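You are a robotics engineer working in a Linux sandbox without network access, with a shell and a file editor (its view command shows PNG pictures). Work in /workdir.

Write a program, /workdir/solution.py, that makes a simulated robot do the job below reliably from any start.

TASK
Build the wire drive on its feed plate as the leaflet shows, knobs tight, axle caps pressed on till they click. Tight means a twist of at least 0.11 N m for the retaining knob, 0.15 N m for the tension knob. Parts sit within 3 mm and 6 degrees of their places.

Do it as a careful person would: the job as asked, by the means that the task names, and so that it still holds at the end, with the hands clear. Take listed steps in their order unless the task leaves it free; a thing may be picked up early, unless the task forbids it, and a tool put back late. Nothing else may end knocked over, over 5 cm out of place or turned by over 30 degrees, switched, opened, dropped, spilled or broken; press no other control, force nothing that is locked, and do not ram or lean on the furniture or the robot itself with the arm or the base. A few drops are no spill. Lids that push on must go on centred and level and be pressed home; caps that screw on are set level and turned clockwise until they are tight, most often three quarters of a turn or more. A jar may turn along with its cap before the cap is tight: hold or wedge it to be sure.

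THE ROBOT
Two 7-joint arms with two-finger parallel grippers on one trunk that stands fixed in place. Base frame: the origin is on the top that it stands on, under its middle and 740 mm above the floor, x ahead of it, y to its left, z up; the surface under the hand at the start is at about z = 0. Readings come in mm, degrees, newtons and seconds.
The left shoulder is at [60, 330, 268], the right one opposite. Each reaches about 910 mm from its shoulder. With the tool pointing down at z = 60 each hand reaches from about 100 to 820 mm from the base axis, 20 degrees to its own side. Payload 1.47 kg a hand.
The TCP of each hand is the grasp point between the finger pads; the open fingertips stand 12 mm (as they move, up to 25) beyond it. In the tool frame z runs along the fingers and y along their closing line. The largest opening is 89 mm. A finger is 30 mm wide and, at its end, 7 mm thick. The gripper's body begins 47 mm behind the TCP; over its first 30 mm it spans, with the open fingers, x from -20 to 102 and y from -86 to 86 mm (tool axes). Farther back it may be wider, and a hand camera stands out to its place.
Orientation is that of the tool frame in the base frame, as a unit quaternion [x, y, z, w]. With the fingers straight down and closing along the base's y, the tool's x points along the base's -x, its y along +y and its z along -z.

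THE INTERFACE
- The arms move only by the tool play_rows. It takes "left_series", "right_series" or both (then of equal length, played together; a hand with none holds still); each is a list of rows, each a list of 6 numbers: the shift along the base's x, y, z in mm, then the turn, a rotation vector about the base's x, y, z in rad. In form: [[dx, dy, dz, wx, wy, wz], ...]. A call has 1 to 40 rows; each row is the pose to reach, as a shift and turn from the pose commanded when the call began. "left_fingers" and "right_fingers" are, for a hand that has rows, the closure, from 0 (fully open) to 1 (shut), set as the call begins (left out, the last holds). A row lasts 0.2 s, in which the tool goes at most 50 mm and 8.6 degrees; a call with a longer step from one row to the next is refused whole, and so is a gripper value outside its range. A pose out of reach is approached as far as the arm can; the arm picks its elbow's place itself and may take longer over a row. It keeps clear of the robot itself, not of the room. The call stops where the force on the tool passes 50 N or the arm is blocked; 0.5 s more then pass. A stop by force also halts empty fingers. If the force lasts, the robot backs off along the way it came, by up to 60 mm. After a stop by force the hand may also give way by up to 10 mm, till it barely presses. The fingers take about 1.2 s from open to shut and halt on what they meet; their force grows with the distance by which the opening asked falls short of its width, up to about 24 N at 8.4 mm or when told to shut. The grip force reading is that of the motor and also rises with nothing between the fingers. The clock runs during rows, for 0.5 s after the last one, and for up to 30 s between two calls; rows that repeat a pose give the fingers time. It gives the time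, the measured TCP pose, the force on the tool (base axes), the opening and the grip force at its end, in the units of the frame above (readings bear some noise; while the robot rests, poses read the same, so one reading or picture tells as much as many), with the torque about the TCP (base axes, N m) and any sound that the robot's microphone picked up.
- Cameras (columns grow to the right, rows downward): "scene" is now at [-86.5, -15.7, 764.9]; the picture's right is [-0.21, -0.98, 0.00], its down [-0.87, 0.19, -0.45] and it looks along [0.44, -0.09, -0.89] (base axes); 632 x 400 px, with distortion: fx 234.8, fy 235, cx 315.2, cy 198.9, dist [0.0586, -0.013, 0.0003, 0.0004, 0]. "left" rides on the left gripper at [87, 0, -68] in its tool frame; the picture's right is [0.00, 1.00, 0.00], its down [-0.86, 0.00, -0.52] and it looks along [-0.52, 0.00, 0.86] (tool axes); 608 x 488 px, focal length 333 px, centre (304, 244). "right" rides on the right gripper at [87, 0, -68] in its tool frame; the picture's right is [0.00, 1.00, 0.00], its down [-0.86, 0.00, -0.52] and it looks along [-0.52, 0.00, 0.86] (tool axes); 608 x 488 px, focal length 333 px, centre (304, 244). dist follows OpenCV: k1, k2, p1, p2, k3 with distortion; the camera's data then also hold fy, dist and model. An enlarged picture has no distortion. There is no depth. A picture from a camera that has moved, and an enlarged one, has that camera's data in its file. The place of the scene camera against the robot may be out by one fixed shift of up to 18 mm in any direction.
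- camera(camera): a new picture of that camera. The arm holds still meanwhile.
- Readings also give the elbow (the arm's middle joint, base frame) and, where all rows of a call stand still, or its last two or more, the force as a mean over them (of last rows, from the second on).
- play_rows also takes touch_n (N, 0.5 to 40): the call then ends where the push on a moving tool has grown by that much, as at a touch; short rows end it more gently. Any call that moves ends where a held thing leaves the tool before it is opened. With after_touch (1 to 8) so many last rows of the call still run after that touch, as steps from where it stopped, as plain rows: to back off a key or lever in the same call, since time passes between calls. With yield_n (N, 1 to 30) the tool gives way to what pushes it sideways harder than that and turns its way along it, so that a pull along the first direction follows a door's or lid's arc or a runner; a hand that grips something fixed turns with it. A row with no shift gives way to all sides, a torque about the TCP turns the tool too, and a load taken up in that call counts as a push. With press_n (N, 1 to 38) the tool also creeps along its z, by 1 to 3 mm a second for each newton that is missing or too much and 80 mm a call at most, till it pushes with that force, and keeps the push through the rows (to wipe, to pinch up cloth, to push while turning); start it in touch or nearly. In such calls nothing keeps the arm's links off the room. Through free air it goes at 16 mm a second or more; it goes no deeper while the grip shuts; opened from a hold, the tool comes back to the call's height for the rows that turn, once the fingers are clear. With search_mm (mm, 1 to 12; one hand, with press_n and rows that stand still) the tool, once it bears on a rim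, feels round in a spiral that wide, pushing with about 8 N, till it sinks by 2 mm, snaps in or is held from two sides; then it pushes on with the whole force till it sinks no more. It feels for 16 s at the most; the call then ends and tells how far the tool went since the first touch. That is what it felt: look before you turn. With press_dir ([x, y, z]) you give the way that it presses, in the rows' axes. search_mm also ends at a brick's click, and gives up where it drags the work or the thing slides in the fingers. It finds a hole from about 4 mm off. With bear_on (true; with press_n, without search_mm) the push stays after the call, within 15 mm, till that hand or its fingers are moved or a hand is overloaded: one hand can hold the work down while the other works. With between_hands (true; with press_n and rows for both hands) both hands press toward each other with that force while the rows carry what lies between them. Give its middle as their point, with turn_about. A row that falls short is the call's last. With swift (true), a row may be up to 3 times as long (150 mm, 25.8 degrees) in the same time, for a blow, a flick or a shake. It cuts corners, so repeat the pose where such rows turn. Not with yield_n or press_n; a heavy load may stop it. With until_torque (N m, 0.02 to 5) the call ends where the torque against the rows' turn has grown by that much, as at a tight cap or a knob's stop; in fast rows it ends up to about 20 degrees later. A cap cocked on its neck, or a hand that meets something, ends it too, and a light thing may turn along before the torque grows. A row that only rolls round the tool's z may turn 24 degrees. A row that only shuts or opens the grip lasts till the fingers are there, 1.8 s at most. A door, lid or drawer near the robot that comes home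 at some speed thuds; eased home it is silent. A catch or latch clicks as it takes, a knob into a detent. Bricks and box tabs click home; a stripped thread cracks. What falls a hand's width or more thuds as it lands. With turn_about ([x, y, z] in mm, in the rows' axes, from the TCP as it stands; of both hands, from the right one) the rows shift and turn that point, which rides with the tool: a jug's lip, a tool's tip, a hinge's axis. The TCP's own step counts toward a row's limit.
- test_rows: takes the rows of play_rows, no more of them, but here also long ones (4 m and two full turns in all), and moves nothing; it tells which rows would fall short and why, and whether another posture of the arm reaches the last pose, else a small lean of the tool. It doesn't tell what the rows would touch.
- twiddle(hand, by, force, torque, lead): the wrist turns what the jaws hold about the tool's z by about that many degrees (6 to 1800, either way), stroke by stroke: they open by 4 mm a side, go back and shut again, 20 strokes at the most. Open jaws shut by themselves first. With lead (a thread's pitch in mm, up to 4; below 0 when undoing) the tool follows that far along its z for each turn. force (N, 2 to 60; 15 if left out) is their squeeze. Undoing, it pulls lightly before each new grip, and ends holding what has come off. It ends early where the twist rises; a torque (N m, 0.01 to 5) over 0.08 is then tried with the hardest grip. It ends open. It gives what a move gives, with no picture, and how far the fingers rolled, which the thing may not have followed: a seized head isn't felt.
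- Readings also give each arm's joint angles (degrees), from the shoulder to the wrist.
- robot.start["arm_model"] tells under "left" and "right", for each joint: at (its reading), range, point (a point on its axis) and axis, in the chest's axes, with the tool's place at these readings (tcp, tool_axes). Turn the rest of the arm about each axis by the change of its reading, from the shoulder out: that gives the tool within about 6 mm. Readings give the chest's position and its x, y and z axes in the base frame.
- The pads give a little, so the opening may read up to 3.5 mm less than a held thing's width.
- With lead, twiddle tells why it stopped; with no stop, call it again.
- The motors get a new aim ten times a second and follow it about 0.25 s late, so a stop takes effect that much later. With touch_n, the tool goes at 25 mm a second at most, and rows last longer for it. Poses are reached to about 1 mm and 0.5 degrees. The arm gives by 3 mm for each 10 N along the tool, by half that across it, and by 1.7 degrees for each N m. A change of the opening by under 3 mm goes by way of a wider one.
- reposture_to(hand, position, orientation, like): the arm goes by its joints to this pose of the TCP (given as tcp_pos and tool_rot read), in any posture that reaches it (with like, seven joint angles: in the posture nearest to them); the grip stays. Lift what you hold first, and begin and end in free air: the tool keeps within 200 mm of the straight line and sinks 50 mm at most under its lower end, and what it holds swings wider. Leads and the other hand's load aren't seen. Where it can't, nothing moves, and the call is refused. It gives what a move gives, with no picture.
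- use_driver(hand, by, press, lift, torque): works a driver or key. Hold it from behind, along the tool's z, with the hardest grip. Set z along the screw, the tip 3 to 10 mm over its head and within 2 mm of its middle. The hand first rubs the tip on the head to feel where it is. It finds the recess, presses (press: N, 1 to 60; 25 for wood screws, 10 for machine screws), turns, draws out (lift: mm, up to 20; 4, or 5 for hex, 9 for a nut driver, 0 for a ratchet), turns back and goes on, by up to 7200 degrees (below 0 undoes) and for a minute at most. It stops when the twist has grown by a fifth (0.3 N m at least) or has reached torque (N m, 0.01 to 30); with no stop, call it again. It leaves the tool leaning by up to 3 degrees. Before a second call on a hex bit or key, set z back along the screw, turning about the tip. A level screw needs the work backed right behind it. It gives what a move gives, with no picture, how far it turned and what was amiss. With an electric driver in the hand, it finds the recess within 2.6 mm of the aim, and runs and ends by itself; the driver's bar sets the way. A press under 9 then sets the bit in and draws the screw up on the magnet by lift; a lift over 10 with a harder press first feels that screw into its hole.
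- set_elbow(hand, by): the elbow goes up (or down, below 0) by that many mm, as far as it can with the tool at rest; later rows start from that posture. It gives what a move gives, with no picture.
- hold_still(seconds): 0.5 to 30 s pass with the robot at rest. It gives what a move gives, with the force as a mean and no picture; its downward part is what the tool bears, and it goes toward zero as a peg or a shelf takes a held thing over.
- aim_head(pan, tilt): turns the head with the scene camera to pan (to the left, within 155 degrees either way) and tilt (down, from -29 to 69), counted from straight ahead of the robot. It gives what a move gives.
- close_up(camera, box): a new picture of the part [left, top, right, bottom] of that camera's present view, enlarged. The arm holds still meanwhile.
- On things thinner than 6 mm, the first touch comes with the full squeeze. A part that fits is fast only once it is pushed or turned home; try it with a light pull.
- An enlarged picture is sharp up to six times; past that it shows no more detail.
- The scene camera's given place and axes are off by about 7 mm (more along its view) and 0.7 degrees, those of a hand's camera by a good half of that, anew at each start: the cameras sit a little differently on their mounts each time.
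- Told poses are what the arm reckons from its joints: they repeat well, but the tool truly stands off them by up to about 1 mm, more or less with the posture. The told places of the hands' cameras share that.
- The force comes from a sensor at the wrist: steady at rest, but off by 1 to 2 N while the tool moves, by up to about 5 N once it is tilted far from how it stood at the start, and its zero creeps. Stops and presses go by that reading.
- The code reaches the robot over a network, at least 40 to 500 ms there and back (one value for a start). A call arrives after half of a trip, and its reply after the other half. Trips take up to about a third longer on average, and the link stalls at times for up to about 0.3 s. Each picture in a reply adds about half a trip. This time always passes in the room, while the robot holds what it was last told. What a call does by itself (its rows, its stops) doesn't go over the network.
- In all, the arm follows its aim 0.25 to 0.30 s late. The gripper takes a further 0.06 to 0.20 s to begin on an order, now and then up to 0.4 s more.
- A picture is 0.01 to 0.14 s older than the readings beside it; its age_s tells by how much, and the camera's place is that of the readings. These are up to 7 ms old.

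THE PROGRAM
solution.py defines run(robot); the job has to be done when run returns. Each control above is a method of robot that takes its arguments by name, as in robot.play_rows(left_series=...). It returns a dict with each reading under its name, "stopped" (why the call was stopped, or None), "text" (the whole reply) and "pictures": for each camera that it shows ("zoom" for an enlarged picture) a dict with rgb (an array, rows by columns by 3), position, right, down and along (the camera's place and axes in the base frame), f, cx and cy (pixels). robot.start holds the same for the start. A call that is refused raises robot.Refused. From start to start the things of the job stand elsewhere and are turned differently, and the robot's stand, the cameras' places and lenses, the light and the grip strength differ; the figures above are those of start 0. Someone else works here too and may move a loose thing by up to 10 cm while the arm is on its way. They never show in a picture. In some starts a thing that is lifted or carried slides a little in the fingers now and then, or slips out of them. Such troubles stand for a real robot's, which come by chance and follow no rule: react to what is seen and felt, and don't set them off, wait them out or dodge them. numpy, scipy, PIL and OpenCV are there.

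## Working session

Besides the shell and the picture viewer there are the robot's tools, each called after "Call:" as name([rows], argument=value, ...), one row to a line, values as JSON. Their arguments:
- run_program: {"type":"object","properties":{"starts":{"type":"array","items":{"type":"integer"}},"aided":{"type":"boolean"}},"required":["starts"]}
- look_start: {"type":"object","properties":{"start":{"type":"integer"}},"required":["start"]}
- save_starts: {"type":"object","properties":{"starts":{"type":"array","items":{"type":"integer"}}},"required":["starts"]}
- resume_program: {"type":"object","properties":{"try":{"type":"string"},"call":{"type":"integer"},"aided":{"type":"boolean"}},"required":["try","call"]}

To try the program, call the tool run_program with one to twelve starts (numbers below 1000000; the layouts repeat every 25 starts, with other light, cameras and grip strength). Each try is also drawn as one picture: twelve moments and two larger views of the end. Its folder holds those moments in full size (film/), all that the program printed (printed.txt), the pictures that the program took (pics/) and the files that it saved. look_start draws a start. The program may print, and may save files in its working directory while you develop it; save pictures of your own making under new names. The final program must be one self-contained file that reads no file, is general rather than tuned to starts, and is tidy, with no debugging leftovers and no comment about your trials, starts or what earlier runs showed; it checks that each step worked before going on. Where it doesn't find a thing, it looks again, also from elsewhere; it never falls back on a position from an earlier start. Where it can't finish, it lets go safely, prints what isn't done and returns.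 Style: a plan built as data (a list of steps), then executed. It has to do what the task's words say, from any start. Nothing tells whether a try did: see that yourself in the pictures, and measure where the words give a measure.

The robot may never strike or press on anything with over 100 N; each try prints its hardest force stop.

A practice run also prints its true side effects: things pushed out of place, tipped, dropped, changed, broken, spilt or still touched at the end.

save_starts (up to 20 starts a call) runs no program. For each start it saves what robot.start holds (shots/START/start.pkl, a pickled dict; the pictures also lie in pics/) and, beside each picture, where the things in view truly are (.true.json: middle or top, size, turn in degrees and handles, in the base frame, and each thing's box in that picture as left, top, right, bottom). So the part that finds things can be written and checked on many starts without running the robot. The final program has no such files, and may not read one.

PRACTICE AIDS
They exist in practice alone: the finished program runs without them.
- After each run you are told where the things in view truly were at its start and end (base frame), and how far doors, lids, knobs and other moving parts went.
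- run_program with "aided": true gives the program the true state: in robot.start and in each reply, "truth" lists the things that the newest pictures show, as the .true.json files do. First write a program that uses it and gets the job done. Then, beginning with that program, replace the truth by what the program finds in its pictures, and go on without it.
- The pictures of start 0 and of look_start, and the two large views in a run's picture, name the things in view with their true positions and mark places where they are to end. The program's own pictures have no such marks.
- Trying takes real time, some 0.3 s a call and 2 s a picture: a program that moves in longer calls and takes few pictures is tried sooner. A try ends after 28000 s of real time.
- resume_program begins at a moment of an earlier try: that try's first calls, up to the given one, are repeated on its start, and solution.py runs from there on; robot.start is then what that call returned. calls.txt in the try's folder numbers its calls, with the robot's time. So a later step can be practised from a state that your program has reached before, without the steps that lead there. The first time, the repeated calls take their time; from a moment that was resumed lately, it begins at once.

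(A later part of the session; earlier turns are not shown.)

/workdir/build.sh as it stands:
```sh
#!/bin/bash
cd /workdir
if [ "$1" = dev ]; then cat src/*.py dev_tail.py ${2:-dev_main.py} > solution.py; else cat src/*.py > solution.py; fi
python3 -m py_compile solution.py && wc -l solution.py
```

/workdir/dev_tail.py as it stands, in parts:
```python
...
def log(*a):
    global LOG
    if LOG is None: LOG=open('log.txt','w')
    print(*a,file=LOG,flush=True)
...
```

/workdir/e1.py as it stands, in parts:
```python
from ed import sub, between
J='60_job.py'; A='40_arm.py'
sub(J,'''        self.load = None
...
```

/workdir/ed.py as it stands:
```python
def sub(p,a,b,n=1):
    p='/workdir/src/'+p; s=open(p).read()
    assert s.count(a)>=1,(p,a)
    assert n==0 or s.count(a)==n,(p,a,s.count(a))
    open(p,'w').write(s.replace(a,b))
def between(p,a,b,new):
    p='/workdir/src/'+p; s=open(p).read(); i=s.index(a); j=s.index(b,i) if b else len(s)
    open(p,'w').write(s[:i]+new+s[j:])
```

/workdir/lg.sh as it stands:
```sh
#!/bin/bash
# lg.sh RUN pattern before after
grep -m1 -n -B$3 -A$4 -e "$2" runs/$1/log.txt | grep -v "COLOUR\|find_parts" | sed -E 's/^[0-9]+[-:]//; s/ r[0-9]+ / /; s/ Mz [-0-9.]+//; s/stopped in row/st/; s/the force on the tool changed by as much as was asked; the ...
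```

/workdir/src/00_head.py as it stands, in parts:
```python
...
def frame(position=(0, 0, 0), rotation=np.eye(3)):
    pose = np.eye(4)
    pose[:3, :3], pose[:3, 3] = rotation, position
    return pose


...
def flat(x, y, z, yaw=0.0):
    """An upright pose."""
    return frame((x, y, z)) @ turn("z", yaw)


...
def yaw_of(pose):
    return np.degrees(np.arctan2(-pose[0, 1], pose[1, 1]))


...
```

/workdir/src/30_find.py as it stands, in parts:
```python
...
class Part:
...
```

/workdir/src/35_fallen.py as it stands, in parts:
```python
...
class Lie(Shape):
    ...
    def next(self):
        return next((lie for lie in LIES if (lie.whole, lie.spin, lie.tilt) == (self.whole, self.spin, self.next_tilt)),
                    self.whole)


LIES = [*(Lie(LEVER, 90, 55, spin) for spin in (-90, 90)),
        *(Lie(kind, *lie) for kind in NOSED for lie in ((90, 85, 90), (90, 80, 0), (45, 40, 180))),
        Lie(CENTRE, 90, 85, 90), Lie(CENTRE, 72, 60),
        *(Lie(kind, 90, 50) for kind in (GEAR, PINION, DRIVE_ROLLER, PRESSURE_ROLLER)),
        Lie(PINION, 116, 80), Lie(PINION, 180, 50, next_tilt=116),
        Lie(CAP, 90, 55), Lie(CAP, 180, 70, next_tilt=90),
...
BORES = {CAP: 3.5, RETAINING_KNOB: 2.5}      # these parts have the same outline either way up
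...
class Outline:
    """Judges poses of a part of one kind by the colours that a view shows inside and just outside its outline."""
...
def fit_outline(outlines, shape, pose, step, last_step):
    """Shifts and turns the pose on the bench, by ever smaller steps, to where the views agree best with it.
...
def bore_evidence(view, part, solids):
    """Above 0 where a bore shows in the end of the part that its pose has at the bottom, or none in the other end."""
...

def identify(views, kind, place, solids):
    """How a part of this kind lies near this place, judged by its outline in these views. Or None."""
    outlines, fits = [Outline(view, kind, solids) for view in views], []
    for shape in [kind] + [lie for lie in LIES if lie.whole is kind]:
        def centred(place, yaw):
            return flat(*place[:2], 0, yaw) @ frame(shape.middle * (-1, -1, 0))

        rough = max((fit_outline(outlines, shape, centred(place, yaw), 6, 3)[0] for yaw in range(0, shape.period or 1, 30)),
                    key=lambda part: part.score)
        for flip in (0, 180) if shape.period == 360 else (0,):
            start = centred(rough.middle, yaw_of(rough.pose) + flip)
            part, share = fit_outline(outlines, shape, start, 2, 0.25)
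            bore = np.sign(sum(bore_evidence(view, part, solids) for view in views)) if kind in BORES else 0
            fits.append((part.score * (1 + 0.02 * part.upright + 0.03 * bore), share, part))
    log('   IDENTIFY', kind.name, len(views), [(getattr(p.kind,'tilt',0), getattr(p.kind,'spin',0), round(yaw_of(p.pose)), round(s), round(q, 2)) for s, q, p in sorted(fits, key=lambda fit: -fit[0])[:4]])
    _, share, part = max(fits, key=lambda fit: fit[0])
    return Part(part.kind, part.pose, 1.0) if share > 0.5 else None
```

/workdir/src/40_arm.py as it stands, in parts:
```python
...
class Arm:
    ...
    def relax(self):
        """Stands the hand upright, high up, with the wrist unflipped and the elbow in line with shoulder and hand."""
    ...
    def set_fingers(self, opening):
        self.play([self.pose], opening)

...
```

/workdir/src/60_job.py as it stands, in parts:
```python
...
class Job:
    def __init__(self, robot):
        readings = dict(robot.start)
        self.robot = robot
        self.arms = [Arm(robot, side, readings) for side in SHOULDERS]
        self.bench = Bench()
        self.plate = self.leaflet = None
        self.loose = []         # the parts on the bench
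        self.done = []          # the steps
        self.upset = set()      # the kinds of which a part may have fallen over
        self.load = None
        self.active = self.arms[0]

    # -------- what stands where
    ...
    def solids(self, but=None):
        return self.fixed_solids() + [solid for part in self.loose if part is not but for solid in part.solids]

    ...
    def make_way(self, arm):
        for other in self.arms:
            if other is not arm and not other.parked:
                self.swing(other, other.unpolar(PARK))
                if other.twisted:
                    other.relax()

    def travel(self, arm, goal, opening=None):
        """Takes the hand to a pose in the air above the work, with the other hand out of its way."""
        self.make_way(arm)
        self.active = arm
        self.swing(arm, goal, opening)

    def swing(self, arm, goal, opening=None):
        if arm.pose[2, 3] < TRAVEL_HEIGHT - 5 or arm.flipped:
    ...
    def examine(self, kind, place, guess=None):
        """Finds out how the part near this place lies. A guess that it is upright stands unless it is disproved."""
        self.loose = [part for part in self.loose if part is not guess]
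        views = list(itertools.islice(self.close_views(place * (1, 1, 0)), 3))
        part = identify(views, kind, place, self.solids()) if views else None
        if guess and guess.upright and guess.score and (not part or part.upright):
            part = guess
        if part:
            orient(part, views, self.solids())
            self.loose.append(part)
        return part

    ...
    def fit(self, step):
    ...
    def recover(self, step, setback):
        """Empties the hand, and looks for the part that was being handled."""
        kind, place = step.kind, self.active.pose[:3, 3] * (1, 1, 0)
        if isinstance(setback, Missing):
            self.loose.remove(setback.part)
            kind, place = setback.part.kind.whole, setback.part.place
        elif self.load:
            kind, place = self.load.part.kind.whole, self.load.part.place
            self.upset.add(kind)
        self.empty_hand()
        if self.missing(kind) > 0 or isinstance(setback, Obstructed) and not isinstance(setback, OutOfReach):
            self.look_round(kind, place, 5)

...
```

Call:
run_program(starts=[2,11])

```text
start 2: the program ran to its end; ended at 1393 s after 709 calls; force stops 0; side effects: wd cap1 on the floor; picture: runs/044_start2/film.png
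truly, at the start (base frame, mm): pressure lever middle [392.0, 362.0, 17.0], turned -83.0 degrees; carrier gear middle [189.0, 164.0, 5.0], turned -174.0 degrees; grooved drive roller middle [292.0, 393.0, 8.0], turned -40.0 degrees; smooth pressure roller middle [492.0, 27.0, 8.0], turned -52.0 degrees; pressure lever middle [170.0, -235.0, 17.0], turned -136.0 degrees; carrier gear middle [161.0, 36.0, 5.0], turned 43.0 degrees; grooved drive roller middle [365.0, -100.0, 8.0], turned 29.0 degrees; smooth pressure roller middle [400.0, 158.0, 8.0], turned 67.0 degrees; motor pinion middle [519.0, 145.0, 13.0], turned -19.0 degrees; inlet guide middle [427.0, -222.0, 18.0], turned 69.0 degrees; centre guide middle [274.0, -193.0, 18.0], turned 93.0 degrees; outlet guide middle [342.0, -36.0, 18.0], turned 62.0 degrees; gear guard middle [475.0, 281.0, 15.0], turned -160.0 degrees; retaining knob middle [442.0, 467.0, 8.0], turned 66.0 degrees; tension knob middle [337.0, 319.0, 20.0], turned -23.0 degrees; axle cap middle [354.0, 246.0, 7.0], turned -38.0 degrees
truly, at the end (base frame, mm): pressure lever middle [340.0, 150.0, 67.0], turned 90.0 degrees; carrier gear middle [299.0, 58.0, 55.0], turned -100.0 degrees; grooved drive roller middle [300.0, 58.0, 68.0], turned -146.0 degrees; smooth pressure roller middle [340.0, 59.0, 68.0], turned -156.0 degrees; pressure lever middle [340.0, 30.0, 67.0], turned -90.0 degrees; carrier gear middle [299.0, 122.0, 55.0], turned 63.0 degrees; grooved drive roller middle [299.0, 122.0, 68.0], turned 98.0 degrees; smooth pressure roller middle [340.0, 121.0, 68.0], turned -61.0 degrees; motor pinion middle [281.0, 90.0, 63.0], turned -19.0 degrees; inlet guide middle [320.0, 157.0, 68.0], turned -90.0 degrees; centre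 guide middle [320.0, 90.0, 68.0], turned 90.0 degrees; outlet guide middle [320.0, 24.0, 68.0], turned -90.0 degrees; gear guard middle [475.0, 281.0, 15.0], turned -160.0 degrees; retaining knob middle [442.0, 467.0, 8.0], turned 66.0 degrees; tension knob middle [337.0, 319.0, 20.0], turned -23.0 degrees; retaining knob middle [517.0, -274.0, 8.0], turned -47.0 degrees
step 4: motor pinion: torture
step 4: motor pinion: the motor pinion is not where it was
step 4: motor pinion: the motor pinion is not where it was
step 5: drive roller on the wire-in side: torture
step 6: pressure roller on the wire-in side: torture
step 7: axle cap on the wire-in side: torture
Stopping: no axle cap was found
Not done: step 7: axle cap on the torch side; step 8: retaining knob on the wire-in side; step 8: retaining knob on the torch side; step 9: tension knob on the wire-in side; step 9: tension knob on the torch side; step 10: gear guard
real 1881 s

start 11: the program ran to its end; ended at 2270 s after 1007 calls; force stops 0; side effects: none; picture: runs/044_start11/film.png
truly, at the start (base frame, mm): pressure lever middle [357.0, 137.0, 17.0], turned -95.0 degrees; carrier gear middle [410.0, 216.0, 5.0], turned -178.0 degrees; grooved drive roller middle [241.0, 334.0, 8.0], turned 71.0 degrees; smooth pressure roller middle [283.0, -140.0, 8.0], turned -96.0 degrees; pressure lever middle [442.0, -190.0, 17.0], turned 60.0 degrees; carrier gear middle [91.0, -100.0, 5.0], turned -150.0 degrees; grooved drive roller middle [148.0, 96.0, 8.0], turned -20.0 degrees; smooth pressure roller middle [132.0, -222.0, 8.0], turned -47.0 degrees; motor pinion middle [585.0, 326.0, 13.0], turned -94.0 degrees; inlet guide middle [388.0, -42.0, 18.0], turned 40.0 degrees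; centre guide middle [231.0, -125.0, 18.0], turned 166.0 degrees; outlet guide middle [341.0, -61.0, 18.0], turned -104.0 degrees; gear guard middle [161.0, 238.0, 15.0], turned -110.0 degrees; retaining knob middle [301.0, 216.0, 8.0], turned 2.0 degrees; tension knob middle [251.0, 180.0, 20.0], turned 116.0 degrees; axle cap middle [328.0, 413.0, 7.0], turned -75.0 degrees
truly, at the end (base frame, mm): pressure lever middle [290.0, -20.0, 67.0], turned -91.0 degrees; carrier gear middle [249.0, 72.0, 55.0], turned 114.0 degrees; grooved drive roller middle [249.0, 8.0, 68.0], turned 83.0 degrees; smooth pressure roller middle [291.0, 72.0, 68.0], turned -64.0 degrees; pressure lever middle [290.0, 100.0, 67.0], turned 91.0 degrees; carrier gear middle [250.0, 8.0, 55.0], turned 174.0 degrees; grooved drive roller middle [249.0, 72.0, 68.0], turned 140.0 degrees; smooth pressure roller middle [290.0, 8.0, 68.0], turned -81.0 degrees; motor pinion middle [231.0, 40.0, 63.0], turned -98.0 degrees; inlet guide middle [270.0, 107.0, 68.0], turned -90.0 degrees; centre guide middle [270.0, 40.0, 68.0], turned 90.0 degrees; outlet guide middle [270.0, -27.0, 68.0], turned -90.0 degrees; gear guard middle [214.0, 41.0, 65.0], turned -90.0 degrees; retaining knob middle [249.0, 8.0, 85.0], turned 1.0 degrees; tension knob middle [291.0, -49.0, 80.0], turned 141.0 degrees; axle cap middle [291.0, 72.0, 84.0], turned 109.0 degrees
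step 4: motor pinion: torture
step 5: drive roller on the wire-in side: torture
step 6: pressure roller on the wire-in side: torture
step 7: axle cap on the wire-in side: torture
step 7: axle cap on the torch side: torture
step 8: retaining knob on the wire-in side: torture
step 8: retaining knob on the torch side: torture
step 8: retaining knob on the torch side: the right hand was stopped: stopped in row 7 (right hand): the held thing left the tool; the commanded pose is now the measured one
step 8: retaining knob on the torch side: the right hand was stopped: stopped in row 5 (right hand): the held thing left the tool; the commanded pose is now the measured one
step 9: tension knob on the wire-in side: torture
step 9: tension knob on the wire-in side: the right hand fell short
step 9: tension knob on the torch side: torture
step 10: gear guard: torture
The wire drive is built.
real 2881 s
```

```bash
cd /workdir; for s in 2 11; do echo "--- $s"; grep -h "TORTURE\|STAND\|IDENTIFY\|PRINT\|INVERT" runs/044_start$s/log.txt | sed -E 's/np.float64//g; s/tilt \[0. 0.\] \[\]//' | cut -c1-175; done
```

```text
--- 2
TORTURE step 4: motor pinion (0, 67.22637705044218) [240.   300.    78.71] yaw -121.05 tilt [27.25 45.26]
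PRINT step 4: motor pinion: torture
   IDENTIFY motor pinion 1 [(116, 0.0, 29, 903, (0.85)), (90, 0.0, 161, 896, (0.89)), (180, 0.0, 0, 856, (0.79)), (90, 0.0, -69, 837, (0.9))]
   IDENTIFY motor pinion 3 [(180, 0.0, 0, 2033, (0.65)), (90, 0.0, 58, 1918, (0.68)), (90, 0.0, -63, 1854, (0.66)), (116, 0.0, -56, 1732, (0.61))]
STAND motor pinion 180 0.0 [259.41 335.49   0.  ] yaw -0.00  [259.41 335.49  12.5 ]
PRINT step 4: motor pinion: the motor pinion is not where it was
   IDENTIFY motor pinion 1 [(90, 0.0, 171, 809, (0.82)), (116, 0.0, -58, 807, (0.78)), (180, 0.0, 0, 748, (0.69)), (0, 0, 0, 745, (0.73))]
   IDENTIFY motor pinion 3 [(180, 0.0, 0, 2034, (0.65)), (90, 0.0, 58, 1932, (0.69)), (116, 0.0, -56, 1740, (0.61)), (90, 0.0, -175, 1728, (0.65))]
STAND motor pinion 180 0.0 [259.47 335.68   0.  ] yaw -0.00  [259.47 335.68  12.5 ]
PRINT step 4: motor pinion: the motor pinion is not where it was
   IDENTIFY motor pinion 1 [(90, 0.0, 50, 805, (0.9)), (90, 0.0, 176, 773, (0.79)), (116, 0.0, -54, 754, (0.73)), (0, 0, 0, 704, (0.69))]
   IDENTIFY motor pinion 3 [(90, 0.0, 50, 2471, (0.89)), (180, 0.0, 0, 2171, (0.69)), (90, 0.0, -69, 2112, (0.76)), (116, 0.0, -65, 2035, (0.72))]
STAND motor pinion 90 0.0 [261.57 333.98   0.  ] yaw 49.50  [261.57 333.98  16.5 ]
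   IDENTIFY motor pinion 3 [(90, 0.0, -119, 2342, (0.84)), (90, 0.0, 121, 2119, (0.76)), (116, 0.0, -136, 2039, (0.75)), (180, 0.0, 0, 1978, (0.63))]
STAND motor pinion 90 0.0 [ 379.52 -238.27    0.  ] yaw -119.25  [ 379.52 -238.27   16.5 ]
   IDENTIFY motor pinion 3 [(0, 0, 0, 2656, (0.88)), (116, 0.0, -69, 1775, (0.71)), (116, 0.0, 164, 1761, (0.7)), (90, 0.0, -68, 1717, (0.61))]
TORTURE step 5: drive roller on the wire-in side (0, 58.10396940219725) [ 380.   -140.     92.26] yaw -111.19 tilt [17.59 45.35]
PRINT step 5: drive roller on the wire-in side: torture
   IDENTIFY drive roller 3 [(0, 0, 0, 4257, (0.94)), (90, 0.0, 94, 1540, (0.4)), (90, 0.0, -86, 1540, (0.4))]
TORTURE step 6: pressure roller on the wire-in side (0, 63.413432713971204) [ 420.   -160.     88.45] yaw 64.77 tilt [-21.84 -46.35]
PRINT step 6: pressure roller on the wire-in side: torture
   IDENTIFY pressure roller 3 [(0, 0, 0, 2920, (0.64)), (90, 0.0, 140, 2160, (0.57)), (90, 0.0, -40, 2160, (0.57))]
TORTURE step 7: axle cap on the wire-in side (0, 53.696186996672154) [ 380.  -160.    88.1] yaw -135.87 tilt [33.14 32.15]
PRINT step 7: axle cap on the wire-in side: torture
PRINT Stopping: no axle cap was found
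PRINT Not done: step 7: axle cap on the torch side; step 8: retaining knob on the wire-in side; step 8: retaining knob on the torch side; step 9: tension knob on the wire-in s
--- 11
TORTURE step 4: motor pinion (0, 53.52976457117186) [440.   160.    97.32] yaw -88.90 tilt [-0.89 46.07]
PRINT step 4: motor pinion: torture
   IDENTIFY motor pinion 3 [(0, 0, 0, 2580, (0.86)), (116, 0.0, -140, 1846, (0.73)), (116, 0.0, 100, 1807, (0.72)), (90, 0.0, 98, 1775, (0.64))]
TORTURE step 5: drive roller on the wire-in side (0, 56.200303974188394) [ 400.   -240.     83.78] yaw 98.95 tilt [  7.41 -47.03]
PRINT step 5: drive roller on the wire-in side: torture
   IDENTIFY drive roller 3 [(0, 0, 0, 4368, (0.96)), (90, 0.0, 6, 1618, (0.43)), (90, 0.0, -174, 1618, (0.43))]
TORTURE step 6: pressure roller on the wire-in side (0, 57.975066185560735) [ 360.   -200.     85.22] yaw -115.06 tilt [20.58 44.  ]
PRINT step 6: pressure roller on the wire-in side: torture
   IDENTIFY pressure roller 3 [(0, 0, 0, 2973, (0.66)), (90, 0.0, 30, 2168, (0.58)), (90, 0.0, -150, 2168, (0.58))]
TORTURE step 7: axle cap on the wire-in side (0, 67.72775422896393) [440.   220.    82.87] yaw 119.54 tilt [ 26.14 -46.13]
PRINT step 7: axle cap on the wire-in side: torture
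   IDENTIFY axle cap 3 [(0, 0, 0, 1024, (0.87)), (180, 0.0, 0, 946, (0.87)), (90, 0.0, 109, 828, (0.76)), (90, 0.0, -70, 780, (0.76))]
TORTURE step 7: axle cap on the torch side (0, 54.77351443080739) [ 360.   -200.     79.13] yaw 156.18 tilt [ 42.82 -18.9 ]
PRINT step 7: axle cap on the torch side: torture
   IDENTIFY axle cap 3 [(180, 0.0, 0, 1003, (0.86)), (0, 0, 0, 964, (0.86)), (90, 0.0, 26, 812, (0.74)), (90, 0.0, -154, 765, (0.74))]
STAND axle cap 180 0.0 [ 391.82 -149.42    0.  ] yaw -0.00  [ 391.82 -149.42    7.  ]
   IDENTIFY axle cap 3 [(90, 0.0, -90, 907, (0.83)), (90, 0.0, 90, 855, (0.83)), (0, 0, 0, 818, (0.69)), (180, 0.0, 0, 755, (0.69))]
STAND axle cap 90 0.0 [ 378.91 -204.87    0.  ] yaw -90.00  [ 378.91 -204.87    9.  ]
   IDENTIFY axle cap 3 [(0, 0, 0, 1016, (0.86)), (180, 0.0, 0, 938, (0.86)), (90, 0.0, 82, 801, (0.73)), (90, 0.0, -98, 801, (0.73))]
TORTURE step 8: retaining knob on the wire-in side (0, 57.74912668187553) [440.   -80.    91.95] yaw 162.65 tilt [ 46.25 -14.45]
PRINT step 8: retaining knob on the wire-in side: torture
   IDENTIFY retaining knob 3 [(0, 0, 0, 2117, (0.88)), (180, 0.0, 0, 1956, (0.88)), (90, 0.0, -30, 1595, (0.75)), (90, 0.0, 150, 1502, (0.75))]
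TORTURE step 8: retaining knob on the torch side (0, 53.54082489623062) [ 420.   -140.     98.07] yaw -94.96 tilt [ 3.99 45.91]
PRINT step 8: retaining knob on the torch side: torture
   IDENTIFY retaining knob 3 [(180, 0.0, 0, 2058, (0.87)), (0, 0, 0, 1979, (0.87)), (90, 0.0, 84, 1593, (0.75)), (90, 0.0, -96, 1500, (0.75))]
STAND retaining knob 180 0.0 [ 428.76 -160.71    0.  ] yaw -0.00  [ 428.76 -160.71    8.  ]
   IDENTIFY retaining knob 3 [(90, 0.0, -89, 1731, (0.82)), (90, 0.0, 91, 1630, (0.82)), (0, 0, 0, 1558, (0.65)), (180, 0.0, 0, 1439, (0.65))]
STAND retaining knob 90 0.0 [ 359.07 -222.54    0.  ] yaw -89.25  [ 359.07 -222.54   13.5 ]
PRINT step 8: retaining knob on the torch side: the right hand was stopped: stopped in row 7 (right hand): the held thing left the tool; the commanded pose is now the measured
   IDENTIFY retaining knob 3 [(180, 0.0, 0, 2062, (0.87)), (0, 0, 0, 1982, (0.87)), (90, 0.0, 74, 1591, (0.76)), (90, 0.0, -107, 1499, (0.76))]
STAND retaining knob 180 0.0 [ 353.09 -251.02    0.  ] yaw -0.00  [ 353.09 -251.02    8.  ]
   IDENTIFY retaining knob 3 [(90, 0.0, -89, 1744, (0.82)), (90, 0.0, 92, 1642, (0.82)), (0, 0, 0, 1540, (0.64)), (180, 0.0, 0, 1423, (0.64))]
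STAND retaining knob 90 0.0 [ 319.75 -224.38    0.  ] yaw -88.50  [ 319.75 -224.38   13.5 ]
INVERT
PRINT step 8: retaining knob on the torch side: the right hand was stopped: stopped in row 5 (right hand): the held thing left the tool; the commanded pose is now the measured
   IDENTIFY retaining knob 3 [(0, 0, 0, 2087, (0.87)), (180, 0.0, 0, 1928, (0.87)), (90, 0.0, 89, 1595, (0.76)), (90, 0.0, -91, 1502, (0.76))]
TORTURE step 9: tension knob on the wire-in side (0, 53.52633193287963) [ 380.   -240.     78.76] yaw 54.78 tilt [-26.57 -37.64]
PRINT step 9: tension knob on the wire-in side: torture
   IDENTIFY tension knob 3 [(0, 0, 0, 1861, (0.66)), (90, 0.0, -78, -227, (-0.08)), (90, 0.0, 102, -232, (-0.08)), (180, 0.0, 0, -1137, (-0.43))]
PRINT step 9: tension knob on the wire-in side: the right hand fell short
   IDENTIFY tension knob 3 [(0, 0, 0, 1918, (0.68)), (90, 0.0, 110, -186, (-0.07)), (90, 0.0, -69, -192, (-0.07)), (180, 0.0, 0, -1110, (-0.42))]
TORTURE step 9: tension knob on the torch side (0, 55.101435917745974) [ 380.   -200.     94.55] yaw 48.84 tilt [-30.93 -35.38]
PRINT step 9: tension knob on the torch side: torture
   IDENTIFY tension knob 3 [(0, 0, 0, 1935, (0.68)), (90, 0.0, -77, -204, (-0.07)), (90, 0.0, 105, -211, (-0.08)), (180, 0.0, 0, -1133, (-0.43))]
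TORTURE step 10: gear guard (np.int64(50), 0) [ 300.   -220.    114.13] yaw 92.01 tilt [-43.86  -1.54]
PRINT step 10: gear guard: torture
   IDENTIFY gear guard 3 [(0, 0, 90, 9362, (0.92)), (180, -90, -1, 6793, (0.7)), (90, -90, -2, 6605, (0.67)), (180, -90, 180, 5910, (0.61))]
PRINT The wire drive is built.
```

```bash
cd /workdir && J=1 ./lg.sh 044_start11 "PRINT step 9: tension knob on the wire-in side: the right hand fell" 16 4 250 | grep -v "measure"
```

```text
#814 t1755  right 5 [  0.3   0.3 -51.7] -> [366.0, -265.2, 92.8] F [-0.7, -0.7, -0.3] J 85 -57 -75 154 -61 67 48 w 31.7  
#815 close_up right
#816 t1757  right 5 [  0.5   0.  -24.2] -> [365.8, -265.0, 68.6] F [-1.1, -1.0, 0.5] J 87 -55 -80 155 -65 62 49 w 31.7  
#817 t1759  right 4 [  0.7  -0.2 -16. ] {'touch_n': 5} -> [366.8, -265.2, 52.3] F [-0.6, -0.7, 0.1] J 90 -54 -84 155 -69 60 50 w 31.7  
#818 t1761  right 1 [0. 0. 0.] {'right': 1.0} -> [366.9, -265.2, 52.3] F [-0.8, -0.6, 0.4] J 90 -54 -85 154 -68 61 50 w 23.1  
#819 close_up right
#820 t1764  right 8 [  0.7   0.1 118. ] -> [367.6, -264.8, 170.2] F [-0.9, -0.7, -0.5] J 83 -59 -61 148 -50 78 44 w 23.1  
#821 t1768  right 14 [-76.7 394.4   0.1] -> [293.0, 129.2, 170.9] F [-0.7, -0.6, -0.2] J 176 -49 -94 108 -51 75 68 w 23.1  
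#822 close_up right
   TRACK tension knob [-0.01 -0.01 -0.08] 0.94
#823 t1770  right 5 [ -1.9   0.1 -35. ] -> [292.9, 129.1, 170.9] F [-0.6, -0.8, -0.3] J 176 -49 -94 108 -51 75 68 w 23.1  
   TEXT right hand out of reach, approached as far as the arm can: row 1 (row 1: joint 1 at its end (1 is at the shoulder); short by 13.0 mm and 1.0 degrees)
PRINT step 9: tension knob on the wire-in side: the right hand fell short
#824 t1772  right 3 [0. 0. 0.] -> [292.9, 129.1, 170.9] F [-0.6, -0.8, -0.2] J 176 -49 -94 108 -51 75 68 w 23.1  
#825 test_rows ok
#826 t1776  right 12 [  68.1 -348.8   -0.7] -> [361.3, -219.9, 170.7] F [-0.6, -0.9, -0.4] J 98 -69 -63 146 -56 87 38 w 23.1  
#827 t1778  right 5 [ -0.3   0.2 -68.5] -> [360.5, -219.9, 102.1] F [-0.4, -1.1, 0.0] J 99 -69 -75 150 -67 79 40 w 23.1  
```

```bash
cd /workdir && python3 - <<'EOF'
from ed import sub, between
J='60_job.py'; A='40_arm.py'; F='35_fallen.py'
between(F,'''def identify(views''',None,'''def identify(views, kind, place, solids, mistake=None):
    """How a part of this kind lies near this place, judged by its outline in these views. Or None.

    An answer that repeats the `mistake` must be clearly better than the next.
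    """
    outlines, fits = [Outline(view, kind, solids) for view in views], []

    def fitted(shape, place, yaw, step, last_step):
        return fit_outline(outlines, shape, flat(*place[:2], 0, yaw) @ frame(shape.middle * (-1, -1, 0)), step, last_step)

    for shape in [kind] + [lie for lie in LIES if lie.whole is kind]:
        rough = sorted((fitted(shape, place, yaw, 6, 3)[0] for yaw in range(0, shape.period or 1, 30)),
                       key=lambda part: -part.score)
        starts = [(guess.middle, yaw_of(guess.pose)) for guess in rough[:len(views)]]
        for start in starts + [(starts[0][0], starts[0][1] + 180)] * (shape.period == 360):
            part, share = fitted(shape, *start, 2, 0.25)
            bore = np.sign(sum(bore_evidence(view, part, solids) for view in views)) if kind in BORES else 0
            again = bool(mistake) and mistake.kind is shape and np.linalg.norm(mistake.middle - part.middle) < 4
            fits.append((part.score * (1 + 0.02 * part.upright + 0.03 * bore - 0.15 * again), share, part))
    log('   IDENTIFY', kind.name, len(views), [(getattr(p.kind,'tilt',0), getattr(p.kind,'spin',0), round(yaw_of(p.pose)), round(s), round(float(q), 2)) for s, q, p in sorted(fits, key=lambda fit: -fit[0])[:5]])
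    _, share, part = max(fits, key=lambda fit: fit[0])
    return Part(part.kind, part.pose, 1.0) if share > 0.5 else None
''')
sub(J,'''identify(views, kind, place, self.solids()) if views''','''identify(views, kind, place, self.solids(), self.mistake) if views''')
sub(J,'''        self.load = None
        self.active = self.arms[0]
''','''        self.mistake = None     # a fallen part as it was wrongly thought to lie
        self.load = None
        self.active = self.arms[0]
''')
sub(J,'''            kind, place = setback.part.kind.whole, setback.part.place
''','''            self.mistake = None if setback.part.upright else setback.part
            kind, place = setback.part.kind.whole, setback.part.place
''')
sub(J,'''            self.make_way(arm)
            arm.set_fingers(grip.opening)
''','''            self.make_way(arm)
            if arm.twisted:
                arm.relax()
            arm.set_fingers(grip.opening)
''')
EOF
./build.sh dev; cp -r src src_bak5
```

```text
2112 solution.py
```

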